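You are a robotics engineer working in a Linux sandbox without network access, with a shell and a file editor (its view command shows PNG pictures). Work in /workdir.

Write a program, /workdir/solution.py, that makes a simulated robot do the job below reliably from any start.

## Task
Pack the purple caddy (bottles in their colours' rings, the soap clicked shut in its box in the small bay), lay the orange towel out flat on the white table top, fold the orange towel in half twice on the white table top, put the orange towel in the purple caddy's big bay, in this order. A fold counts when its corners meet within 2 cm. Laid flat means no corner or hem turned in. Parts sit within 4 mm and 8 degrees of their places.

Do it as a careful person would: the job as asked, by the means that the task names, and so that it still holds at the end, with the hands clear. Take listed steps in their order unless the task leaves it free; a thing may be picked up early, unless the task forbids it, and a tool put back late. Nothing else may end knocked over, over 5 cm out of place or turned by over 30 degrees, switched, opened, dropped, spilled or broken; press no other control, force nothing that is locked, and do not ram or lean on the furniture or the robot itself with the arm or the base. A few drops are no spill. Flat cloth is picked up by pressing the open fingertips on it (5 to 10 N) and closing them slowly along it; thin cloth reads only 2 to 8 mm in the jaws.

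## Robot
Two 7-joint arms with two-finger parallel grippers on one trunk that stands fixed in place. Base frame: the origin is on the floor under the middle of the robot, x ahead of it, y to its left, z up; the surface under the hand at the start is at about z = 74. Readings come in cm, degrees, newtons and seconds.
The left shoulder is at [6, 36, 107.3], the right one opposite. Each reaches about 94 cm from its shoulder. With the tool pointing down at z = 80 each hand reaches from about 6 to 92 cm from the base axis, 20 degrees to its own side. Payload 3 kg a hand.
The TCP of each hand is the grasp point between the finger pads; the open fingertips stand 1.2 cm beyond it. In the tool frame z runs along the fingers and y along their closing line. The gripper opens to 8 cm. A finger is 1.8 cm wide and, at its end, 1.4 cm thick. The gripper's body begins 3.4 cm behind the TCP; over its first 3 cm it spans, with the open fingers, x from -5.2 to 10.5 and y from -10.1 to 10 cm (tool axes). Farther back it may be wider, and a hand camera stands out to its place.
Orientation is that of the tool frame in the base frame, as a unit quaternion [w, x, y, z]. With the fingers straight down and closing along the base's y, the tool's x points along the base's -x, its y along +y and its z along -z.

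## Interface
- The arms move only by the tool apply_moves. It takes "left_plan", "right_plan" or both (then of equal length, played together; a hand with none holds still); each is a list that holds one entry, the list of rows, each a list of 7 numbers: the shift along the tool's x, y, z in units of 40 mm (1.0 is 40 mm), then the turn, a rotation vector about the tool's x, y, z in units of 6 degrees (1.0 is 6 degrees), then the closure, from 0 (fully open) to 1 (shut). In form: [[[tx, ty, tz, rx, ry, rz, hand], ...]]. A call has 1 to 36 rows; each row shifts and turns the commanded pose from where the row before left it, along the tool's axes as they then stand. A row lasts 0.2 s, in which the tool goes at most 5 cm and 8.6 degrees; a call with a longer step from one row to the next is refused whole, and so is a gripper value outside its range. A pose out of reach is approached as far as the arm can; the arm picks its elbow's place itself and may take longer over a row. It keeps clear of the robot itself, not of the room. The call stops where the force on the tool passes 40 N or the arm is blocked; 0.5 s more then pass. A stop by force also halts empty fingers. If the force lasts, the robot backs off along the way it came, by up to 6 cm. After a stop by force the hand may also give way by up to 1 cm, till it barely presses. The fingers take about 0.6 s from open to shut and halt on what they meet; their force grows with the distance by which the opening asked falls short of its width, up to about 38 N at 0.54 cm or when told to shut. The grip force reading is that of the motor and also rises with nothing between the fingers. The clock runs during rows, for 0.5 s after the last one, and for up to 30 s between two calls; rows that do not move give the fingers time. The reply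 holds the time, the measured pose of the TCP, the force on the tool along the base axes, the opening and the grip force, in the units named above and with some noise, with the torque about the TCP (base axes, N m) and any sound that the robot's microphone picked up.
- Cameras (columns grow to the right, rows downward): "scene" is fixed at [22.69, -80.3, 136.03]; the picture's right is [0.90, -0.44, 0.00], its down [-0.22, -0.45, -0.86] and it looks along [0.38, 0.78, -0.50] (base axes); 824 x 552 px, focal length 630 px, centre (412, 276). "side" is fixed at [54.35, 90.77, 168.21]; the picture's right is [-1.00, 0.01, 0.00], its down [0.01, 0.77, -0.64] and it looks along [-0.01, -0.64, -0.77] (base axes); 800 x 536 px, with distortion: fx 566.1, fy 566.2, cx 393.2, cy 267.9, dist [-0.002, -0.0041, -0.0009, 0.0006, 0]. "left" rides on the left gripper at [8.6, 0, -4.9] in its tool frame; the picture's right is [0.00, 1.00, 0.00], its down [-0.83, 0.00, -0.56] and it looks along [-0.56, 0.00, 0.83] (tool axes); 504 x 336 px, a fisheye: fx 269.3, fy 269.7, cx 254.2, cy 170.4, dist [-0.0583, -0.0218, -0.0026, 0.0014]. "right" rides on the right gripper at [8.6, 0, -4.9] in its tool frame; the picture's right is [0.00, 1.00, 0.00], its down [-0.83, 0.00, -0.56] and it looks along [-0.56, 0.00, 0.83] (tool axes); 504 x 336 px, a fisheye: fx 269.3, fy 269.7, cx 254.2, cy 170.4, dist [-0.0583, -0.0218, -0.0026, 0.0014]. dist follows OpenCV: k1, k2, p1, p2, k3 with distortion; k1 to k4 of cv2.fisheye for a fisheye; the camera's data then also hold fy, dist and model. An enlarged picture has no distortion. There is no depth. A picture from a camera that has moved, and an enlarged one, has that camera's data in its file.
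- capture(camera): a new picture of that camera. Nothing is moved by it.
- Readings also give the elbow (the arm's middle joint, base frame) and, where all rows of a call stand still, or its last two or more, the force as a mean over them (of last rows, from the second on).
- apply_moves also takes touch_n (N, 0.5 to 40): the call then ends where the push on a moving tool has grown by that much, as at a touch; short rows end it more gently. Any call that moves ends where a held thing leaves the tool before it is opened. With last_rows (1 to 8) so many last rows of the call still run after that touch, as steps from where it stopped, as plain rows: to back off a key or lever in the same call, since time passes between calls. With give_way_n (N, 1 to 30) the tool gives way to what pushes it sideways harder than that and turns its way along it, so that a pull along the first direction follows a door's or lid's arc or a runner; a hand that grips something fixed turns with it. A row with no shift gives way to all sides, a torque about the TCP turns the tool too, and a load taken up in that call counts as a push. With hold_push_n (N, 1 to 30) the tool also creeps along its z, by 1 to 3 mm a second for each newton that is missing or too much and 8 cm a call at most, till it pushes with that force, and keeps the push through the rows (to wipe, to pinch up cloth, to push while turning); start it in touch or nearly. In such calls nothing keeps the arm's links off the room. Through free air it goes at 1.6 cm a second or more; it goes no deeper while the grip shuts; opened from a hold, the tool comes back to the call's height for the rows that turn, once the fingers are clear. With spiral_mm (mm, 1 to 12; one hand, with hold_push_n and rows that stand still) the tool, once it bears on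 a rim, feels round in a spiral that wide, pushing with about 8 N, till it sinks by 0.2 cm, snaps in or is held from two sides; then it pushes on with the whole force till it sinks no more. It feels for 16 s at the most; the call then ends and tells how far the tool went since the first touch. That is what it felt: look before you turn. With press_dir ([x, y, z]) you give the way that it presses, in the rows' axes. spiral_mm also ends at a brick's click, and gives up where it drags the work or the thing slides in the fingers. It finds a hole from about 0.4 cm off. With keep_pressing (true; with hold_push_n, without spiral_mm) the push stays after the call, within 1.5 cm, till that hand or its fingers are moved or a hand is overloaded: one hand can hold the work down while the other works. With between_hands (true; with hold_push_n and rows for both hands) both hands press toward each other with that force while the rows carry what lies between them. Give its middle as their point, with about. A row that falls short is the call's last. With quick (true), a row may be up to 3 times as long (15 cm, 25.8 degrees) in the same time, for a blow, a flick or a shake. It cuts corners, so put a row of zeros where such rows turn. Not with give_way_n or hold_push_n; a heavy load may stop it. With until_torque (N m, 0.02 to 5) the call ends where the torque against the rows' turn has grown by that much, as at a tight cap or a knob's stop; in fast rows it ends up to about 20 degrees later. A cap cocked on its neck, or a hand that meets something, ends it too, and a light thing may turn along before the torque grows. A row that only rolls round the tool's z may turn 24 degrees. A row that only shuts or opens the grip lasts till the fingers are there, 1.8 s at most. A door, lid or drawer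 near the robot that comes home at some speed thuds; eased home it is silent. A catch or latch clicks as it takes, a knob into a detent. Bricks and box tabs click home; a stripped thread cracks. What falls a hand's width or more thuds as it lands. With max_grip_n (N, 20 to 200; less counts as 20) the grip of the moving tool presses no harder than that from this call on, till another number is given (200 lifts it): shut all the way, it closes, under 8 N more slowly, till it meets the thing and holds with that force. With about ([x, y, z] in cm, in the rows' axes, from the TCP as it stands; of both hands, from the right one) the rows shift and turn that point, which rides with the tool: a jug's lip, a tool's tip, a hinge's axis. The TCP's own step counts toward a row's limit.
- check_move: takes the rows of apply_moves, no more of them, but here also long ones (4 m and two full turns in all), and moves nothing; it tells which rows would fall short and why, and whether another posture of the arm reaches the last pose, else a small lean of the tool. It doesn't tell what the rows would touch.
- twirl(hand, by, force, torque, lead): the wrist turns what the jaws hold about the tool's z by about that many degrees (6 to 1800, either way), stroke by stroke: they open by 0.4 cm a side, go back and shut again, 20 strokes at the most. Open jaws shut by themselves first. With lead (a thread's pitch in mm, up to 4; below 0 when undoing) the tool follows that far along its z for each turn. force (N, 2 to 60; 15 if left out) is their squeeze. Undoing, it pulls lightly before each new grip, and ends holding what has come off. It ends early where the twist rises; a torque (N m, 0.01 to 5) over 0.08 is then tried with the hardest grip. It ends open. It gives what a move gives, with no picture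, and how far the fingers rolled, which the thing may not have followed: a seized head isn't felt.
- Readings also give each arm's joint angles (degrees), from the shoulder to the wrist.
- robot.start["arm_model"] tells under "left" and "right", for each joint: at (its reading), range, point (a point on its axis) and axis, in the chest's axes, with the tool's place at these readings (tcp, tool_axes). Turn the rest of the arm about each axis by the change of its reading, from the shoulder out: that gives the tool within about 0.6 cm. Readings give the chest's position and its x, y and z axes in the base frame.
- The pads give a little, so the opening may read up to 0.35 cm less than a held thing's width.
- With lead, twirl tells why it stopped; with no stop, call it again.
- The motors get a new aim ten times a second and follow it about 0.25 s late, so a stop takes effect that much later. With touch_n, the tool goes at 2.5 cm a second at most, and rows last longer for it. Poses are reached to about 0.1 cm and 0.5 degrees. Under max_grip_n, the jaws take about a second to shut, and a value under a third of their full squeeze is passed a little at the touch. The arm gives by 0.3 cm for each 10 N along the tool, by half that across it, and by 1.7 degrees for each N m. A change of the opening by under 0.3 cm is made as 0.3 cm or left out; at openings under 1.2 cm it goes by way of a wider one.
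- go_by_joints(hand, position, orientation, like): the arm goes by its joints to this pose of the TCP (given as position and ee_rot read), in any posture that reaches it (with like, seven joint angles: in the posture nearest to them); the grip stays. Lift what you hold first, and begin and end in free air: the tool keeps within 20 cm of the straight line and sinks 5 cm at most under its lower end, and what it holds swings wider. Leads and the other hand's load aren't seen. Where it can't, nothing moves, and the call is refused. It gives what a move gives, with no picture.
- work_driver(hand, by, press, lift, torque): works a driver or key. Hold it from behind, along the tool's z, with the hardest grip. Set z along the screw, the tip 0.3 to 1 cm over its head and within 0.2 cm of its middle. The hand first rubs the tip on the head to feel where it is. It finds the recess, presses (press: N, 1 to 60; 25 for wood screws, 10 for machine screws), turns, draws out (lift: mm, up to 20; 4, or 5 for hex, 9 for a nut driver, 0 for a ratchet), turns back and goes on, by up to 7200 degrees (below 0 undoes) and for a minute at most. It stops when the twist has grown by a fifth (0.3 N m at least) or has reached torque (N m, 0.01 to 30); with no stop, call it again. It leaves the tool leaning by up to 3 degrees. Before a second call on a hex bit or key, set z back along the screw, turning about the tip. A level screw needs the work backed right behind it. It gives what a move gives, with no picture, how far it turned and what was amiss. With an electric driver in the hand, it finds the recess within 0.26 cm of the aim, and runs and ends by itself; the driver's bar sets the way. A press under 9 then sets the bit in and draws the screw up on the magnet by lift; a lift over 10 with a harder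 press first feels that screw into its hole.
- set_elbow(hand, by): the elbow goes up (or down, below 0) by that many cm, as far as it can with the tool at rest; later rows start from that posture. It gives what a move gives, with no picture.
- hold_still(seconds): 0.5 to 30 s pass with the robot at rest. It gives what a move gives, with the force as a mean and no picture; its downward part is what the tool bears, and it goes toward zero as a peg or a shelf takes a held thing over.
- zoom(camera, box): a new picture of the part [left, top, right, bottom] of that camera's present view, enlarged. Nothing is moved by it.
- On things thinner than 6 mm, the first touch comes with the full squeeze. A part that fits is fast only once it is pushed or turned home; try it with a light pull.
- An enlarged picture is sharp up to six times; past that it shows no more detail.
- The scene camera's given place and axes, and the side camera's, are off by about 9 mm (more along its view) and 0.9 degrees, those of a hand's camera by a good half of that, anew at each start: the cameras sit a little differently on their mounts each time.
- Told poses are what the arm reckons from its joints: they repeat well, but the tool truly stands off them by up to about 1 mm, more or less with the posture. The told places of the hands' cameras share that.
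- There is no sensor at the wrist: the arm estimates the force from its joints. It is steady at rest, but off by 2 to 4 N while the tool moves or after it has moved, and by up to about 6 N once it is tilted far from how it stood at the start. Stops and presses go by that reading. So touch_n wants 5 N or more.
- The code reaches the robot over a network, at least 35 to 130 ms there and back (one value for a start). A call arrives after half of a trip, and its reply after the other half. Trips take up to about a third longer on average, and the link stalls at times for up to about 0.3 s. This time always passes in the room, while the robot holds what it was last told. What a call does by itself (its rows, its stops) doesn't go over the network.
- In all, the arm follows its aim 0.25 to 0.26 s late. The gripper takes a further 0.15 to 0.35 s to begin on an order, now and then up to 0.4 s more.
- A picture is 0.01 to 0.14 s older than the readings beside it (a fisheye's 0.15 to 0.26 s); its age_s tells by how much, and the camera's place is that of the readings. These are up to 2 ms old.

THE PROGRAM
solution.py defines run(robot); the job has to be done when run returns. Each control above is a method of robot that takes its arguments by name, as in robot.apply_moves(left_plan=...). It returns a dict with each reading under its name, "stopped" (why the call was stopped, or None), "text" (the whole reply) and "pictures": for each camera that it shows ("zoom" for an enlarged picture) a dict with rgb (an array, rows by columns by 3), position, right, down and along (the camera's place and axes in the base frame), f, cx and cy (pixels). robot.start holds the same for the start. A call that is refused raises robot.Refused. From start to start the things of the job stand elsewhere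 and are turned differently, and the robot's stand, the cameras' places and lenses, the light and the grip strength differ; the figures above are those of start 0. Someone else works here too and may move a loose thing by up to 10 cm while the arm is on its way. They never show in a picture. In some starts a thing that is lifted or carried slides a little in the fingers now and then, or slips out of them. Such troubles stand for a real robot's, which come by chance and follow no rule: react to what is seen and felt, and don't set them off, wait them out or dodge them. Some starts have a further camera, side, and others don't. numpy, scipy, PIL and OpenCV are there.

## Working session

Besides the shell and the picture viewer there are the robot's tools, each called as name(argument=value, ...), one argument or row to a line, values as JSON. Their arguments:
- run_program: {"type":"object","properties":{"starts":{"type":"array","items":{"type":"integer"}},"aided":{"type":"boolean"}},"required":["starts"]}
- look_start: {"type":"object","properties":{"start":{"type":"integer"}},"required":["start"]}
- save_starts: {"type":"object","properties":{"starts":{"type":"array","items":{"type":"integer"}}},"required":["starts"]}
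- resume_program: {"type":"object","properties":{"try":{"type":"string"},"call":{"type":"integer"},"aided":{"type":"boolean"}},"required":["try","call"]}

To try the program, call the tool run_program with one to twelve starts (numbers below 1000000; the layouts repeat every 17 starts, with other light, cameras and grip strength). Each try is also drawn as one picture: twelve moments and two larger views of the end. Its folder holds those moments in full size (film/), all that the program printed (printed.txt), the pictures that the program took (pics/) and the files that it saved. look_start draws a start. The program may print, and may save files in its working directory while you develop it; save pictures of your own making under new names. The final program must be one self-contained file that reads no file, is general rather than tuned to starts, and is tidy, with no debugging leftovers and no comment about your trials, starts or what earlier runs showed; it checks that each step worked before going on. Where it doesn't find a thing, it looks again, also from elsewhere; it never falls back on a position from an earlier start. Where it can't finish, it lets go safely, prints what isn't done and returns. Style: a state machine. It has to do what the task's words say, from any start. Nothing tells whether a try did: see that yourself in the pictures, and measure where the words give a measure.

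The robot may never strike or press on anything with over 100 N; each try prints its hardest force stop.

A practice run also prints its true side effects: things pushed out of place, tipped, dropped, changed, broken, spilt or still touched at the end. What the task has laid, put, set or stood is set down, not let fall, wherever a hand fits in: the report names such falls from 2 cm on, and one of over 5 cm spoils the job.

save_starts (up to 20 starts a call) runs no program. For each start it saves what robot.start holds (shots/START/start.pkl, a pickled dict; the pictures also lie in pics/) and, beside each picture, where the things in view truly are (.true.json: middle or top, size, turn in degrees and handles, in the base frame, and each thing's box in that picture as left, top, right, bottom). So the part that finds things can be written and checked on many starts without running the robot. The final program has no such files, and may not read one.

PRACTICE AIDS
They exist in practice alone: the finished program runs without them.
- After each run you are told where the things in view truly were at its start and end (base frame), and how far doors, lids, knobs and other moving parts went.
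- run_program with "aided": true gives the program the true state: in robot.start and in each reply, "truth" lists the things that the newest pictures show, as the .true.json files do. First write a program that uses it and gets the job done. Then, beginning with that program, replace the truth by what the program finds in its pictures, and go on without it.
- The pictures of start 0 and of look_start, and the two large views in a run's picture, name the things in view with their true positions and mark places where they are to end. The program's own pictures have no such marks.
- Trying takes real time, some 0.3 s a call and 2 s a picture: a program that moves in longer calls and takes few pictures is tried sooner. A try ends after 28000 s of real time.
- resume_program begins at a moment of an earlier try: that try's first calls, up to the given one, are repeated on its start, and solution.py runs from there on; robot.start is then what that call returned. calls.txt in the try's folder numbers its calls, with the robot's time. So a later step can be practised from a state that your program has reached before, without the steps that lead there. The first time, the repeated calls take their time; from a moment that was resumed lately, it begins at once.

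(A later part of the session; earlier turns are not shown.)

```bash
cd /workdir && cat dev/core.py dev/view.py
```

```text
"""Pack the caddy, then spread, fold and stow the towel.

Lengths are in cm and angles in degrees, in the robot's base frame.
"""
from dataclasses import dataclass, field, replace

import cv2
import numpy as np
from scipy import ndimage
from scipy.optimize import least_squares
from scipy.spatial.transform import Rotation

HANDS = ("left", "right")
SIDE = {"left": 1.0, "right": -1.0}
OTHER = {"left": "right", "right": "left"}
SHOULDER = {h: np.array([6.0, 36.0 * SIDE[h], 107.3]) for h in HANDS}
TABLE_Z = 74.0
TIP = 1.2                    # the fingertips stand this far beyond the TCP
FULL_OPENING = 8.0
UP = np.array([0.0, 0.0, 1.0])
FINGERS_DOWN = np.diag([-1.0, 1.0, -1.0])


class Setback(Exception):
    """A step did not work; the state machine looks again and goes on from there."""


# ---------------------------------------------------------------- geometry

def unit(v):
    v = np.asarray(v, float)
    return v / max(np.linalg.norm(v), 1e-9)


def norm(v):
    return float(np.linalg.norm(v))


def heading(v):
    return float(np.degrees(np.arctan2(v[1], v[0])))


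def direction(angle):
    return np.array([np.cos(np.radians(angle)), np.sin(np.radians(angle))])


def wrap(angle, period=360.0):
    return (angle + period / 2) % period - period / 2


def at(xy, z):
    return np.array([xy[0], xy[1], z], float)


def turn(rotvec):
    return Rotation.from_rotvec(np.asarray(rotvec, float), degrees=True).as_matrix()


def turn_z(angle):
    return turn([0.0, 0.0, angle])


@dataclass(frozen=True)
class Pose:
    """A tool pose: place, turn about the vertical, and the way the fingertips lean."""
    p: np.ndarray
    yaw: float = 0.0
    lean: np.ndarray = field(default_factory=lambda: np.zeros(2))

    @property
    def R(self):
        return turn([self.lean[1], -self.lean[0], 0.0]) @ turn_z(self.yaw) @ FINGERS_DOWN

    @staticmethod
    def of(p, R):
        z = R[:, 2]
        lean = unit(z[:2]) * np.degrees(np.arctan2(norm(z[:2]), -z[2]))
        level = turn([lean[1], -lean[0], 0.0]).T @ R
        return Pose(np.array(p, float), heading(-level[:, 0]), lean)

    def moved(self, shift):
        return replace(self, p=self.p + shift)

    def raised(self, height):
        return self.moved(UP * height)

    def at_height(self, z):
        return replace(self, p=at(self.p, z))

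    def spun(self, angle):
        return Pose(self.p, self.yaw + angle, turn_z(angle)[:2, :2] @ self.lean)

    def toward(self, other, s):
        return Pose(self.p + s * (other.p - self.p), self.yaw + s * (other.yaw - self.yaw),
                    self.lean + s * (other.lean - self.lean))


def wrist_roll(hand, pose):
    """The tool's turn, counted from the middle of the last joint's range."""
    middle = heading(pose.p - 20.7 * pose.R[:, 2] - SHOULDER[hand]) - 45.0 * SIDE[hand]
    return wrap(pose.yaw - middle), middle


def unwound(hand, pose):
    roll, middle = wrist_roll(hand, pose)
    return replace(pose, yaw=middle + roll)


def reach_margin(hand, pose):
    """How easily the arm takes this pose, in cm; below zero it does not."""
    z = pose.R[:, 2]
    back = SHOULDER[hand] - (pose.p - 20.7 * z)
    along = back @ z
    span = np.hypot(norm(back - along * z) - 8.8, along)
    across_trunk = -SIDE[hand] * heading(-back)
    return min(70.5 - span, (span - 14.0) / 3.0, (68.0 - across_trunk) / 2.0, (160.0 - abs(wrist_roll(hand, pose)[0])) / 3.0)


def leaned_out(hand, p, yaw, least=2.0):
    """A pose at p for carrying cloth: fingers down, or leaned away from the shoulder to get there."""
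    away = unit((np.asarray(p) - SHOULDER[hand])[:2])
    poses = [Pose(np.array(p, float), yaw, away * angle) for angle in range(0, 50, 5)]
    return next((q for q in poses if reach_margin(hand, q) >= least), poses[-1])


# ------------------------------------------------------------------- robot

class Arm:
    """The joints of one arm, after the model that the robot gives of itself."""

    def __init__(self, hand, model, chest):
        self.hand, self.rest, self.limits = hand, np.array(model["at"]), np.array(model["range"])
        self.axes = np.array([unit(axis) for axis in model["axis"]])
        self.points = np.array(model["point"] + [model["tcp"]]) + chest
        self.tool = Rotation.from_matrix(np.array(model["tool_axes"]).T).as_matrix()

    def forward(self, joints):
        """The tool's place and axes, and their rates with the joints."""
        R, axes, points = np.eye(3), [], [self.points[0]]
        turns = turn(self.axes * (joints - self.rest)[:, None])
        for axis, step, link in zip(self.axes, turns, np.diff(self.points, axis=0)):
            axes.append(R @ axis)
            R = R @ step
            points.append(points[-1] + R @ link)
        rates = np.cross(axes, points[-1] - np.array(points[:-1]))
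        return points[-1], R @ self.tool, np.hstack([rates / 30.0, axes]).T

    def posture(self, pose):
        """Joint angles for this pose with the elbow up and the arm as little twisted as can be."""
        pose, side = unwound(self.hand, pose), SIDE[self.hand]
        azimuth = heading(pose.p - 20.7 * pose.R[:, 2] - SHOULDER[self.hand])
        joints = np.array([-side * azimuth, 20.0, 0.0, 110.0, 0.0, 50.0, side * (pose.yaw - azimuth)])
        twist = np.diag([0.0, 0.0, 0.01, 0.0, 0.01, 0.0, 0.0])
        for _ in range(25):
            p, R, rates = self.forward(joints)
            error = np.r_[(pose.p - p) / 30.0, Rotation.from_matrix(pose.R @ R.T).as_rotvec()]
            change = np.linalg.lstsq(np.vstack([rates, twist, 0.02 * np.eye(7)]),
                                     np.r_[error, -twist @ np.radians(joints), np.zeros(7)], rcond=None)[0]
            joints = joints + np.degrees(change) * min(1.0, 0.4 / max(abs(change).max(), 1e-9))
        return joints


class Rig:
    """The two arms, driven by poses instead of rows."""

    def __init__(self, robot):
        self.robot = robot
        self.state = dict(robot.start)
        self.opening = {h: FULL_OPENING if self.width(h) > 1.5 else 0.0 for h in HANDS}
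        self.aim = {h: self.pose(h) for h in HANDS}
        self.sounds = ""
        self.mounts = {h: np.zeros(6) for h in HANDS}
        self.arms = {h: Arm(h, robot.start["arm_model"][h], robot.start["chest position"]) for h in HANDS}

    def pose(self, hand):
        w, x, y, z = self.state[hand + "_ee_rot"]
        R = Rotation.from_quat([x, y, z, w]).as_matrix()
        return unwound(hand, Pose.of(self.state[hand + "_position"], R))

    def width(self, hand):
        return self.state[hand + "_gripper_width"]

    def joints(self, hand):
        return np.array(self.state[hand + "_joint angles"])

    def force(self, hand):
        return np.array(self.state[hand + "_force"])

    def note(self, reply):
        self.state.update(reply)
        self.sounds += " ".join(line for line in reply["text"].lower().splitlines() if line.startswith("heard"))
        return reply

    def row(self, hand, a, b):
        Ra = a.R
        spin = Rotation.from_matrix(Ra.T @ b.R).as_rotvec(degrees=True)
        closure = max(0.0, 1.0 - self.opening[hand] / FULL_OPENING)
        return [float(v) for v in (*(Ra.T @ (b.p - a.p) / 4.0), *(spin / 6.0), closure)]

    def play(self, plans, **options):
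        """Runs the rows; returns why they stopped early, or None."""
        for first in range(0, len(next(iter(plans.values()))), 36):
            rows = {h + "_plan": [plan[first:first + 36]] for h, plan in plans.items()}
            reply = self.note(self.robot.apply_moves(**rows, **options))
            if reply["stopped"]:
                return reply["stopped"]
        return None

    def move(self, paths, step=4.5, **options):
        """Leads each hand through its poses, all hands in step."""
        paths = {h: [unwound(h, q) for q in (path if isinstance(path, list) else [path])]
                 for h, path in paths.items()}
        now = {h: self.aim[h] for h in paths}
        plans = {h: [] for h in paths}
        for k in range(len(next(iter(paths.values())))):
            count = max(max(norm(path[k].p - now[h].p) / step,
                            np.hypot(path[k].yaw - now[h].yaw, norm(path[k].lean - now[h].lean)) / 8.0)
                        for h, path in paths.items())
            count = max(1, int(np.ceil(count)))
            for h, path in paths.items():
                line = [now[h].toward(path[k], i / count) for i in range(count + 1)]
                plans[h] += [self.row(h, a, b) for a, b in zip(line, line[1:])]
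                now[h] = path[k]
        stopped = self.play(plans, **options)
        for h in paths:
            reached = self.pose(h)
            arrived = not stopped and norm(reached.p - now[h].p) < 0.6
            self.aim[h] = now[h] if arrived and "hold_push_n" not in options else reached
        return stopped

    def go(self, paths, step=4.5, **options):
        """A move through free air that has to arrive."""
        goals = {h: path[-1] if isinstance(path, list) else path for h, path in paths.items()}
        for attempt in (paths, goals):
            stopped = self.move(attempt, step, **options)
            if stopped or all(norm(self.pose(h).p - goal.p) < 1.0 for h, goal in goals.items()):
                break
        for h, goal in goals.items():
            if stopped or norm(self.pose(h).p - goal.p) > 1.5:
                raise Setback(f"the {h} hand did not get to {np.round(goal.p, 1)}: {stopped}")

    def untwist(self, hand, tolerance=20.0):
        """Brings the arm, which winds up on its ways, back to its plain posture. Only in free air."""
        pose = self.aim[hand]
        plain = self.arms[hand].posture(pose)
        if abs(plain - self.joints(hand)).max() > tolerance:
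            x, y, z, w = Rotation.from_matrix(pose.R).as_quat()
            try:
                self.note(self.robot.go_by_joints(hand=hand, position=pose.p.tolist(),
                                                  orientation=[w, x, y, z], like=plain.tolist()))
            except self.robot.Refused as refusal:
                print(f"the {hand} arm keeps its posture: {refusal}")

    def settle(self, hand, goal):
        """Takes out what is left between the tool and its goal."""
        for _ in range(2):
            error = goal.p - self.pose(hand).p
            if norm(error) < 0.04:
                break
            self.move({hand: replace(goal, p=self.aim[hand].p + error)})

    def grip(self, openings, rows=1, **options):
        """Drives the jaws to these openings, spread over so many rows."""
        plans = {}
        for h, opening in openings.items():
            steps = np.linspace(self.opening[h] if opening < self.opening[h] else self.width(h),
                                opening, rows + 1)[1:].clip(0.0, FULL_OPENING)
            plans[h] = [[0.0] * 6 + [float(1.0 - w / FULL_OPENING)] for w in steps]
            self.opening[h] = opening
        self.play(plans, **options)

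    def wait(self, seconds):
        self.note(self.robot.hold_still(seconds=seconds))

    def look(self, hand):
        """A picture from this hand's camera, taken once the arm has come to rest."""
        self.wait(0.5)
        picture = self.note(self.robot.capture(camera=hand))["pictures"][hand]
        return View(picture, self.mounts[hand], self.width(hand))


# ---------------------------------------------------------------- pictures

# colour: middle hue, spread of hue, least saturation
COLOURS = {"orange": (27, 11, 0.36), "pink": (333, 23, 0.17), "yellow": (52, 13, 0.22),
           "purple": (257, 25, 0.17), "green": (170, 22, 0.25), "red": (3, 12, 0.38)}


class View:
    """One picture with its camera. `mount` corrects the camera's told place and axes;
    `opening` is that of the fingers which stand in a hand's picture."""

    def __init__(self, picture, mount=np.zeros(6), opening=None):
        self.opening = opening
        self.focal = np.array([picture["f"], picture.get("fy", picture["f"])], float)
        self.centre = np.array([picture["cx"], picture["cy"]], float)
        self.fisheye = np.array(picture["dist"][:4]) if picture.get("model") == "fisheye" else None
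        axes = np.array([picture["right"], picture["down"], picture["along"]], float).T
        self.told = np.array(picture["position"], float), Rotation.from_matrix(axes).as_matrix()
        self.remount(mount)
        smooth = cv2.GaussianBlur(picture["rgb"].astype(np.float32), (0, 0), 0.7)
        self.rgb = smooth / self.tint(picture["rgb"]).astype(np.float32)

    def remount(self, mount):
        self.p = self.told[0] + self.told[1] @ mount[:3]
        self.R = self.told[1] @ turn(mount[3:])

    @staticmethod
    def tint(rgb):
        """The colour cast of the picture's bright greys, which are mostly the table."""
        pixels = cv2.blur(rgb, (5, 5))[::3, ::3].reshape(-1, 3).astype(float)
        top = pixels.max(axis=1)
        grey = pixels[(np.ptp(pixels, axis=1) < 0.22 * top) & (top < 250) & (top > 40)]
        if len(grey) < 50:
            return np.ones(3)
        grey = grey[grey.sum(axis=1) >= np.median(grey.sum(axis=1))]
        return np.median(grey / grey.mean(axis=1, keepdims=True), axis=0)

    def local(self, points):
        return (np.asarray(points, float) - self.p) @ self.R

    def project(self, points):
        """The pixels of these points of the room, and which of them are in sight."""
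        local = self.local(points)
        slopes = local[..., :2] / np.maximum(local[..., 2:], 1e-3)
        seen = local[..., 2] > 1.0
        if self.opening is not None:
            between_fingers = (abs(slopes[..., 0]) < (self.opening - 1.2) / 19.0) & (slopes[..., 1] < 0.5)
            seen &= between_fingers | (slopes[..., 1] < 0.28)
        if self.fisheye is not None:
            radius = np.maximum(np.linalg.norm(slopes, axis=-1, keepdims=True), 1e-9)
            angle = np.arctan(radius)
            slopes = slopes / radius * angle * np.polyval(np.r_[self.fisheye[::-1], 1.0], angle ** 2)
            seen &= angle[..., 0] < 1.0
        pixels = slopes * self.focal + self.centre
        return pixels, seen & ((pixels > 1.0) & (pixels < np.array(self.rgb.shape[1::-1]) - 2.0)).all(axis=-1)


class Chart:
    """What one view shows of a plane, laid out as a grid of cells between two corners."""

    def __init__(self, view, low, high, cell=0.2, origin=UP * TABLE_Z, axes=np.eye(3)):
        self.view, self.low, self.cell, self.origin, self.axes = view, np.array(low, float), cell, origin, axes
        x, y = np.meshgrid(np.arange(low[0], high[0], cell), np.arange(low[1], high[1], cell), indexing="ij")
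        self.xy = np.stack([x, y], axis=-1)
        pixels, self.seen = view.project(self.points(self.xy))
        self.seen[[0, -1]] = self.seen[:, [0, -1]] = False
        self.rgb = cv2.remap(view.rgb, pixels.clip(-9.0, 9999.0).astype(np.float32), None, cv2.INTER_LINEAR)
        self.hue, self.saturation, self.brightness = cv2.split(cv2.cvtColor(self.rgb, cv2.COLOR_RGB2HSV))

    @staticmethod
    def facing(view, centre, radius):
        """The chart round a point, square to the line of sight."""
        back = unit(view.p - centre)
        across = unit(np.cross(view.R[:, 1], back))
        cell = max(norm(view.p - centre) / view.focal[0] / 1.3, radius / 250.0)
        return Chart(view, [-radius] * 2, [radius] * 2, cell, centre, np.array([across, np.cross(back, across), back]))

    def points(self, xy):
        return self.origin + xy @ self.axes[:2]

    def cast(self, points):
        """Where these points of the room show on the chart."""
        eye, rays = self.axes @ (self.view.p - self.origin), (points - self.view.p) @ self.axes.T
        return eye[:2] - rays[..., :2] * eye[2] / np.minimum(rays[..., 2:], -0.1)

    def disc(self, radius):
        size = 2 * max(1, int(round(radius / self.cell))) + 1
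        return cv2.getStructuringElement(cv2.MORPH_ELLIPSE, (size, size))

    def grown(self, mask, radius):
        """The mask with its border moved out by that radius, and by one cell at least."""
        distance = cv2.distanceTransform((~mask).astype(np.uint8), cv2.DIST_L2, cv2.DIST_MASK_PRECISE)
        return distance <= max(1.2, radius / self.cell)

    def mask(self, colour, speck=0.2):
        middle, spread, least = COLOURS[colour]
        mask = (abs(wrap(self.hue - middle)) < spread) & (self.saturation > least) & (self.brightness > 15)
        return self.grown(~self.grown(~(mask & self.seen), speck), speck)

    def parts(self, mask, gap, least):
        """The mask's parts of at least that area, largest first; gaps up to that width are bridged."""
        labels, count = ndimage.label(self.grown(mask, gap / 2))
        areas = np.bincount(labels[mask], minlength=count + 1) * self.cell ** 2
        return [mask & (labels == k) for k in np.argsort(-areas) if k and areas[k] >= least]

    def cells(self, xy):
        index = np.round((np.asarray(xy) - self.low) / self.cell).astype(int)
        return tuple(np.moveaxis(index.clip(0, np.array(self.seen.shape) - 1), -1, 0))

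    def border(self, mask):
        contours, _ = cv2.findContours(mask.astype(np.uint8), cv2.RETR_EXTERNAL, cv2.CHAIN_APPROX_NONE)
        return np.concatenate(contours)[:, 0, ::-1] * self.cell + self.low

    def inside(self, xy):
        """The cells within the convex hull of these points of the chart."""
        corners = np.round((xy - self.low) / self.cell).clip(-3e4, 3e4).astype(np.int32)[:, ::-1]
        mask = np.zeros(self.seen.shape, np.uint8)
        return cv2.fillConvexPoly(mask, cv2.convexHull(np.ascontiguousarray(corners)), 1) > 0


BEARINGS = direction(np.arange(0.0, 360.0, 7.5))


class Outline:
    """A patch of a chart as the planes through the camera that touch it, one for each bearing.
    Bearings where the patch is cut off, or where the body `cover` may hide it, are left out."""

    def __init__(self, chart, mask, cover=None):
        self.view = chart.view
        border = chart.border(mask)
        reach = border @ BEARINGS
        cut = chart.grown(~chart.seen, 0.25 + chart.cell)[chart.cells(border)]
        extent = reach.max(axis=0)
        whole = reach[cut].max(axis=0, initial=-np.inf) < extent - 0.3
        self.whole = whole.mean()
        if cover is not None:
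            whole &= (chart.cast(cover) @ BEARINGS).max(axis=0) < extent - 0.3
        bearings = BEARINGS.T[whole]
        tips = border[reach.argmax(axis=0)[whole]] + 0.4 * chart.cell * bearings
        normals = np.cross(chart.points(tips) - self.view.p, bearings @ [[0, 1], [-1, 0]] @ chart.axes[:2])
        self.normals = normals / np.linalg.norm(normals, axis=1, keepdims=True) @ self.view.R
        self.weight = 20.0 / max(20.0, norm(chart.origin - self.view.p))

    def misfit(self, points):
        """By how much the body with these points passes the outline, weighted for distance."""
        return self.weight * (self.view.local(points) @ self.normals.T).max(axis=0)
```

```bash
cd /workdir && cat dev/things.py dev/world.py
```

```text
# ------------------------------------------------------------ rigid things

def solid(*slices):
    """Points round a body given as rounded rectangles: height, from x, to x, half width, corner radius."""
    arcs = direction(np.arange(7.5, 360.0, 15.0)).T
    return np.concatenate([np.column_stack([np.where(arcs[:, 0] > 0, x1 - r, x0 + r) + r * arcs[:, 0],
                                            np.sign(arcs[:, 1]) * (half - r) + r * arcs[:, 1],
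                                            np.full(len(arcs), z)]) for z, x0, x1, half, r in slices])


def even(*slices):
    """A solid whose slices lie evenly round its axis: height, half length, half width, corner radius."""
    return solid(*[(z, -length, length, width, r) for z, length, width, r in slices])


def turned(*slices):
    """A round solid: height, radius."""
    return even(*[(z, r, r, r) for z, r in slices])


@dataclass(frozen=True, eq=False)
class Thing:
    """A rigid thing and how it lies. Its origin is the middle of its foot, its x runs along it."""
    name: str
    colour: str
    body: np.ndarray                 # points round the part that has this colour
    hold: float = 0.0                # the TCP's height over the foot when it is gripped
    cap: np.ndarray = None           # points round a part of another colour
    gap: float = 0.7                 # how far apart the patches of its colour may lie
    p: np.ndarray = field(default_factory=lambda: UP * TABLE_Z)
    R: np.ndarray = field(default_factory=lambda: np.eye(3))

    def place(self, points):
        return np.asarray(points, float) @ self.R.T + self.p

    @property
    def points(self):
        return self.place(self.body)

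    @property
    def hull(self):
        return self.points if self.cap is None else self.place(np.vstack([self.body, self.cap]))

    @property
    def size(self):
        return np.ptp(self.body, axis=0)

    @property
    def centre(self):
        return self.place(UP * self.size[2] / 2)

    @property
    def yaw(self):
        return heading(self.R[:, 0])

    @property
    def round(self):
        return abs(self.size[0] - self.size[1]) < 0.1

    @property
    def upright(self):
        return self.R[2, 2] > 0.999

    def standing(self, p, yaw):
        return replace(self, p=np.array(p, float), R=turn_z(yaw))

    def on_table(self):
        return self.standing(at(self.centre, TABLE_Z), self.yaw)

    def lying(self, centre, yaw):
        """The thing on its side with its top toward that heading."""
        R = turn_z(yaw) @ turn([0.0, 90.0, 0.0])
        return replace(self, p=centre - R[:, 2] * self.size[2] / 2, R=R)

    def nudged(self, twist):
        """The thing shifted by twist[:3] and turned about its centre by twist[3:]."""
        spin, centre = turn(twist[3:]), self.centre
        return replace(self, p=centre + twist[:3] + spin @ (self.p - centre), R=spin @ self.R)


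BOTTLE_BODY = turned((0.0, 1.8), (0.3, 1.97), (7.75, 1.97), (8.6, 1.6))
BOTTLE_CAP = turned((8.6, 1.25), (11.0, 1.25))
BOTTLE_LABEL = 5.7           # a height at which the pale label covers the bottle
BOTTLES = [Thing(colour + " bottle", colour, BOTTLE_BODY, 10.45, BOTTLE_CAP, 4.5) for colour in ("red", "green")]
SOAP = Thing("soap", "yellow", even((0.0, 2.55, 1.5, 0.6), (0.66, 3.27, 1.78, 0.86),
                                    (2.87, 3.27, 1.78, 0.86), (3.4, 2.9, 1.2, 0.25)), 3.25)
BOX = Thing("soap box", "pink", even((0.0, 3.94, 2.32, 0.58), (3.6, 4.03, 2.46, 0.64)), 3.0)
LID = Thing("lid", "pink", even((0.0, 4.27, 2.79, 0.68), (2.31, 4.27, 2.79, 0.68), (2.6, 4.12, 2.5, 0.6)), 2.2)
SOAP_SEAT, LID_SEAT = 1.2, 3.2       # heights of the soap and of the shut lid over the box's foot
FILLED_BOX = replace(BOX, cap=SOAP.body + UP * SOAP_SEAT)
SHUT_BOX = replace(BOX, body=np.vstack([BOX.body, LID.body + UP * LID_SEAT]), hold=4.5)
CADDY = Thing("caddy", "purple", solid((0.0, -19.6, 19.7, 11.14, 0.72), (3.04, -19.88, 19.99, 11.43, 1.2),
                                       (5.8, -12.42, 18.26, 11.49, 0.05), (5.8, 19.4, 19.93, 10.44, 0.05)), gap=8.0)
CADDY_PARTS = [solid((3.14, -20.0, -12.75, 11.5, 1.0)), solid((0.5, -12.75, 20.0, 11.5, 1.0)),
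               solid((5.8, 19.4, 19.8, 11.5, 0.05))] + [
    solid((5.8, -12.75, 19.8, 0.2, 0.05)) + [0.0, y, 0.0] for y in (-11.35, 11.35)]
RING_RADIUS, RING_HEIGHT = 2.3, 2.35
RING = turned((0.0, 2.48), (RING_HEIGHT, 2.48))
RING_PLACES = np.array([[-16.38, -1.87, 0.5], [-16.37, -8.02, 0.5]])
SMALL_BAY, BIG_BAY = np.array([-16.4, 6.25, 0.5]), np.array([3.4, 0.0, 0.5])

ANY_WAY = np.diag([1.0, 1.0, 1.0, 10.0, 10.0, 10.0])
ON_TABLE = ANY_WAY[:, [0, 1, 5]]         # the ways that a standing thing moves


def outlines(view, thing, reach, hiders=()):
    """The outlines of the patches in the thing's colour within reach of where it should show, nearest first."""
    if not view.project(thing.points)[1].any():
        return []
    distance, radius = norm(view.p - thing.centre), norm(thing.size) / 2
    chart = Chart.facing(view, thing.centre, min(1.25 * radius + reach, 2.5 * distance))
    for other in hiders:
        if view.project(other.hull)[1].any():
            chart.seen &= ~chart.grown(chart.inside(chart.cast(other.hull)), 0.3)
    expected = chart.inside(chart.cast(thing.points))
    chart.seen &= chart.grown(expected, reach)
    parts = chart.parts(chart.mask(thing.colour, 0.0), thing.gap, 0.08 * expected.sum() * chart.cell ** 2)
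    parts.sort(key=lambda part: -(part & expected).sum())
    found = [Outline(chart, part, None if thing.cap is None else thing.place(thing.cap)) for part in parts]
    return [outline for outline in found if len(outline.normals) >= 8]


def shown_share(view, thing):
    """How much of the place where the thing's upper part should show has its colour."""
    upper = thing.points[thing.body[:, 2] > 0.8 * thing.size[2]]
    if not view.project(upper.mean(axis=0))[1]:
        return 0.0
    chart = Chart.facing(view, thing.centre, norm(thing.size))
    face = chart.inside(chart.cast(upper)) & chart.seen
    if thing.cap is not None:
        face &= ~chart.inside(chart.cast(thing.place(thing.cap)))
    return float(chart.mask(thing.colour, 0.0)[face].sum() / max(face.sum(), 1))


def robust_fit(misfit, start):
    rough = least_squares(misfit, start, loss="soft_l1", f_scale=0.15, max_nfev=15)
    return least_squares(misfit, rough.x, loss="cauchy", f_scale=0.1, max_nfev=10)


def fitted(thing, seen, ways=ON_TABLE):
    """The thing moved in these ways to where it fits the outlines best, and the mean misfit that is left."""
    def misfit(amounts):
        points = thing.nudged(ways @ amounts).points
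        return np.concatenate([outline.misfit(points) for outline in seen] + [0.02 * amounts])
    fit = robust_fit(misfit, np.zeros(ways.shape[1]))
    return thing.nudged(ways @ fit.x), float(np.minimum(abs(fit.fun[:-len(fit.x)]), 0.6).mean())


def fitted_any_way_round(thing, seen):
    turns = (0.0,) if thing.round else (0.0, 60.0, 120.0)
    return min((fitted(thing.nudged(np.r_[np.zeros(5), angle]), seen) for angle in turns), key=lambda fit: fit[1])


def fitted_however_it_lies(make, centre, views, hiders):
    """The thing near that point in any pose that these views agree on, or None."""
    guesses = [make.standing(at(centre, TABLE_Z), yaw) for yaw in (0.0, 60.0, 120.0)]
    if make.round:
        guesses = [make.lying(at(centre, TABLE_Z + 2.0), yaw) for yaw in (0.0, 60.0, 120.0)] + guesses[:1]

    def refitted(thing, reach):
        seen = [outline for view in views for outline in outlines(view, thing, reach, hiders)[:1]]
        return fitted(thing, seen, ANY_WAY) if len(seen) > 1 else (thing, np.inf)
    thing, _ = min((refitted(guess, 7.0) for guess in guesses), key=lambda fit: fit[1])
    if make.round:
        axis = thing.R[:, 2]
        labelled, plain = (np.mean([saturation_at(view, thing, height) for view in views])
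                           for height in (BOTTLE_LABEL, thing.size[2] - BOTTLE_LABEL))
        axis = axis * np.sign(axis[2] if abs(axis[2]) > 0.8 else plain - labelled)
        R = turn_z(heading(axis)) @ turn([0.0, np.degrees(np.arccos(axis[2].clip(-1.0, 1.0))), 0.0])
        thing = replace(thing, p=thing.centre - axis * thing.size[2] / 2, R=R)
    thing, misfit = refitted(thing, 2.0)
    log('   free fit', thing.name, thing.centre, thing.R[:, 2], misfit)  # DBG
    if thing.R[2, 2] > 0.98 and abs(thing.p[2] - TABLE_Z) < 0.4:
        thing = thing.on_table()
    return thing if misfit < 0.13 else None


def saturation_at(view, bottle, height):
    """How strong the colour is on the side of the bottle that faces the camera."""
    axis, point = bottle.R[:, 2], bottle.place(UP * height)
    facing = unit(np.cross(axis, np.cross(view.p - point, axis)))
    chart = Chart.facing(view, point + facing * bottle.size[0] / 2, 0.6)
    return float(np.median(chart.saturation))


def calibrated(sightings):
    """The mount of one camera and the things' poses, fitted together to the outlines that it took of them."""
    things = list(sightings)
    views = {outline.view for seen in sightings.values() for outline in seen}

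    def moved(values):
        return [thing.nudged(ON_TABLE @ amounts) for thing, amounts in zip(things, values[6:].reshape(-1, 3))]

    def misfit(values):
        for view in views:
            view.remount(values[:6])
        points = [thing.points for thing in moved(values)]
        return np.concatenate([outline.misfit(body) for thing, body in zip(things, points)
                               for outline in sightings[thing]] + [0.2 * values[:6], 0.02 * values[6:]])
    fit = robust_fit(misfit, np.zeros(6 + 3 * len(things)))
    left = misfit(fit.x)[:-len(fit.x)]
    return fit.x[:6], moved(fit.x), float(np.minimum(abs(left), 0.6).mean())


def unevenness(view, thing):
    """How much the brightness varies across the thing: a hollow shows more than a smooth top."""
    chart = Chart.facing(view, thing.centre, norm(thing.size))
    face = ~chart.grown(~chart.inside(chart.cast(thing.points)), 0.6) & chart.seen
    shade = np.log(cv2.GaussianBlur(chart.brightness, (0, 0), 0.15 / chart.cell) + 5.0)
    return float(np.hypot(*np.gradient(shade, chart.cell))[face].mean()) if face.any() else 0.0


def table_edge(charts, axis, side, low, high):
    """Where the bright table top ends beyond the rectangle low..high, along one axis and to one side."""
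    grid = np.moveaxis(charts[0].xy, axis, 0)[::side]
    places, beside = grid[2:-2, 0, axis], grid[0, :, 1 - axis]
    abreast = (beside > low[1 - axis]) & (beside < high[1 - axis])
    shades = [np.where(chart.seen & (chart.saturation < 0.45), np.log(chart.brightness + 5.0), np.nan)
              for chart in charts]
    shades = np.hstack([np.moveaxis(shade, axis, 0)[::side, abreast] for shade in shades])
    steps = shades[:-4] - shades[4:]
    start = high[axis] if side > 0 else low[axis]
    known = (np.isfinite(steps).sum(axis=1) * charts[0].cell > 15.0) & (side * places > side * start)
    if not known.any():
        return start
    places, drop = places[known], np.nanmedian(steps[known], axis=1)
    edges = np.flatnonzero((drop > 0.2) & (drop >= ndimage.maximum_filter1d(drop, 7)))
    return float(places[edges[0]] if len(edges) else places[-1])


def table_round(views, caddy):
    """The near right and the far left corner of the table top that the caddy stands on."""
    low, high = caddy.points[:, :2].min(axis=0) - 2.0, caddy.points[:, :2].max(axis=0) + 2.0
    charts = [Chart(view, low - [20.0, 5.0], high + [35.0, 85.0], 0.3) for view in views]
    high[1] = table_edge(charts, 1, 1, low, high)
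    return (np.array([table_edge(charts, 0, -1, low, high), low[1]]),
            np.array([table_edge(charts, 0, 1, low, high), high[1]]))


def candidates(views, makes, low, high, hiders=()):
    """Where things of one colour stand between two corners, best first, each with the view that shows it."""
    found, area = [], makes[0].size[0] * makes[0].size[1]
    for view in views:
        chart = Chart(view, low - 6.0, high + 6.0, 0.3, UP * (TABLE_Z + makes[0].size[2] / 2))
        for other in hiders:
            chart.seen &= ~chart.grown(chart.inside(chart.cast(other.hull)), 0.5)
        for part in chart.parts(chart.mask(makes[0].colour), min(makes[0].gap, 4.5), 0.3 * area)[:4]:
            for make in makes:
                guess = make.standing(at(chart.xy[part].mean(axis=0), TABLE_Z), 0.0)
                for outline in outlines(view, guess, 0.3 * norm(make.size) + 2.0, hiders)[:1]:
                    thing, misfit = fitted_any_way_round(guess, [outline])
                    misfit /= outline.weight * (1.0 + norm(make.size) / 40.0)
                    if misfit < 0.2 and outline.whole > 0.3 and (thing.p[:2] > low).all() and (thing.p[:2] < high).all():
                        found.append((misfit + 0.3 * (1.0 - outline.whole), thing, view))
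    best = []
    for _, thing, view in sorted(found, key=lambda entry: entry[0]):
        if all(norm(thing.p - other.p) > 4.5 for other, _ in best):
            best.append((thing, view))
    return best


def ring_at(view, colour, expected, reach):
    """The middle of the ring's top within reach of that point, and how much of the ring shows."""
    chart = Chart(view, expected[:2] - reach - 3.0, expected[:2] + reach + 3.0, 0.05, UP * expected[2])
    radius = np.hypot(*np.mgrid[-2.8:2.81:0.05, -2.8:2.81:0.05])
    circle = np.exp(-((radius - RING_RADIUS) / 0.15) ** 2)
    mask = chart.mask(colour, 0.05).astype(np.float32)
    share, strength = (cv2.filter2D(image, -1, circle / circle.sum(), borderType=cv2.BORDER_CONSTANT)
                       for image in (mask, mask * np.sqrt(chart.brightness)))
    peak = np.unravel_index(strength.argmax(), strength.shape)
    return at(chart.xy[peak], expected[2]), float(share[peak])


# --------------------------------------------------------------- the table

HANDY = np.array([48.0, 0.0, TABLE_Z])       # both hands reach this part of the table with ease


class World:
    """Where the table and the things on it were last seen."""

    def __init__(self):
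        self.low, self.high = np.array([15.0, -90.0]), np.array([115.0, 90.0])
        self.caddy = None
        self.rings = {}               # colour: place in the caddy
        self.loose = {}               # name: thing that is not in its place yet
        self.packed = {}              # name: thing that is in the caddy
        self.towel = []               # clouds of points round the towel

    def goal(self, thing):
        """The thing as it is to stand in the end."""
        if thing.round:
            return thing.standing(self.caddy.place(self.rings[thing.colour]), 0.0)
        if thing.name == BOX.name:
            return thing.standing(self.caddy.place(SMALL_BAY), self.caddy.yaw + 90.0)
        box = self.loose[BOX.name]
        return thing.standing(box.place(UP * (SOAP_SEAT if thing.name == SOAP.name else LID_SEAT)), box.yaw)

    def things(self, *but):
        every = list(self.loose.values()) + [self.goal(thing) for thing in self.packed.values()]
        return [thing for thing in every if thing.name not in but]

    def lookalikes(self, thing):
        """What else has this thing's colour and is not right under or over it."""
        rings = [Thing("ring", colour, RING, p=self.caddy.place(place)) for colour, place in self.rings.items()]
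        return [other for other in self.things(thing.name) + rings
                if other.colour == thing.colour and norm((other.centre - thing.centre)[:2]) > 2.0]

    def obstacles(self, *but):
        clouds = [self.caddy.place(part) for part in CADDY_PARTS]
        for thing in self.things(*but):
            clouds += [thing.points] if thing.cap is None else [thing.points, thing.place(thing.cap)]
        return Obstacles(clouds + self.towel, self.high[1])

    def grid(self, cell):
        """Places all over the table, and how far each is from its edge."""
        x, y = (np.arange(low + cell, high - cell, cell) for low, high in zip(self.low, self.high))
        places = lattice(x, y).reshape(len(x), len(y), 2)
        return places, np.minimum(places - self.low, self.high - places).min(axis=2)

    def free_spots(self, thing, near):
        """Places on the table with room round them, those close to `near` first."""
        places, inside = self.grid(3.0)
        spots = places[inside > 7.0]
        gaps = self.obstacles(thing.name).beside(spots).min(axis=1).clip(max=10.0)
        cost = np.linalg.norm(spots - near[:2], axis=1) - 3.0 * gaps
        return [at(spots[k], TABLE_Z) for k in np.argsort(cost) if gaps[k] > thing.size[0] / 2 + 2.0]

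    def low_way(self, hand, thing, start, end):
        """A way for a carried thing that keeps off the table's edge and goes round what it would have to pass over."""
        places, inside = self.grid(2.0)
        ground = self.obstacles().ground(places.reshape(-1, 2), thing.size[0] / 2 + 2.5).reshape(inside.shape)
        spokes = places - SHOULDER[hand][:2]
        radius, across = np.linalg.norm(spokes, axis=2), -SIDE[hand] * np.degrees(np.arctan2(spokes[..., 1], spokes[..., 0]))
        strain = np.maximum.reduce([radius - 74.0, 29.0 - radius, across - 64.0, 0.0 * radius])
        return cheapest_way(places, 0.8 * (ground - TABLE_Z) + 0.3 * (8.0 - inside).clip(0.0) + 3.0 * strain, start, end)

    def transfer(self, thing, goal):
        """The next step toward the goal: all the way, or to a stop from where a hand can go on. None if there is none."""
        if not thing.upright:
            return self.righting(thing)
        into_box = thing.name in (SOAP.name, LID.name)
        round_thing, round_goal = self.obstacles(thing.name), self.obstacles(thing.name, BOX.name * into_box)
        direct = best_transfer(thing, goal, round_thing, round_goal, PITCHES[:5])
        if direct is not None and direct.score > 0.5:
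            return direct
        options = [] if direct is None else [(direct.score + 1.0, direct)]
        for spot in self.free_spots(thing, HANDY)[:24:2]:
            for yaw in (0.0,) if thing.round else (0.0, 90.0, 45.0, 135.0):
                stop = thing.standing(spot, yaw)
                second = best_transfer(stop, goal, round_thing, round_goal, PITCHES[:3])
                first = second and best_transfer(thing, stop, round_thing, round_thing)
                if first and norm(spot - thing.p) + abs(wrap(yaw - thing.yaw, 180.0)) * (not thing.round) > 5.0:
                    options.append((min(first.score, second.score) + 0.1 * (first.score + second.score), first))
            if options and max(score for score, _ in options) > 3.0:
                break
        return max(options, key=lambda option: option[0])[1] if options else None

    def can_take(self, thing):
        obstacles = self.obstacles(thing.name)
        return any(best_hold(hand, thing, pitch, PLAY_TO_TAKE, obstacles)[0] > 0.0
                   for hand in HANDS for pitch in (0.0, -20.0, 20.0))

    def righting(self, thing):
        """The step that stands a fallen thing up, or that first lays a bottle where there is room for that."""
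        obstacles = self.obstacles(thing.name)
        spots = self.free_spots(thing, (thing.centre + 2.0 * HANDY) / 3.0)[:120:4]
        stops = [(thing.standing(spot, thing.yaw), RIGHTING_PITCHES) for spot in spots]
        if thing.round:
            stops += [(thing.lying(spot + UP * thing.size[0] / 2, yaw), (-90.0, 90.0))
                      for spot in spots[:6] for yaw in (180.0, 90.0, -90.0)]
        ways = (best_transfer(thing, stop, obstacles, obstacles, pitches) for stop, pitches in stops)
        return next((way for way in ways if way is not None and way.score > 0.5), None)

    def follow(self, view, name, reach, load=None):
        """Looks for a loose thing within reach of its last place and notes the new one; None if it is not seen."""
        thing = self.loose[name]
        hiders = self.lookalikes(thing) + ([load] if load else [])
        for span in sorted({2.0, reach}):
            for outline in outlines(view, thing, span, hiders)[:2]:
                found, misfit = fitted(thing, [outline])
                if norm(found.p - thing.p) > 1.0 or misfit > 0.08:
                    found, misfit = min((found, misfit), fitted_any_way_round(found, [outline]), key=lambda fit: fit[1])
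                log('   follow', name, 'whole', outline.whole, 'misfit', misfit, 'moved', found.p - thing.p)  # DBG
                if misfit < 0.17 and outline.whole > (0.3 if norm(found.p - thing.p) < 1.0 else 0.9):
                    self.loose[name] = found
                    return found
        return None

    def off_place(self, thing, views):
        """How far the thing is from its goal in these views."""
        goal = self.goal(thing)
        log('   shown', thing.name, [shown_share(view, goal) for view in views])  # DBG
        if max(shown_share(view, goal) for view in views) < 0.55:
            return np.inf
        if thing.round:
            goal = replace(goal, body=np.vstack([goal.body, RING]))
        seen = [outline for view in views for outline in outlines(view, goal, 2.0, self.lookalikes(goal))[:1]]
        found, misfit = fitted(goal, seen) if seen else (goal, np.inf)
        log('   placed', thing.name, [len(o.normals) for o in seen], misfit, found.p - goal.p, wrap(found.yaw - goal.yaw))  # DBG
        askew = not thing.round and abs(wrap(found.yaw - goal.yaw, 180.0)) > 7.0
        return np.inf if misfit > 0.25 or askew else norm(found.p - goal.p)
```

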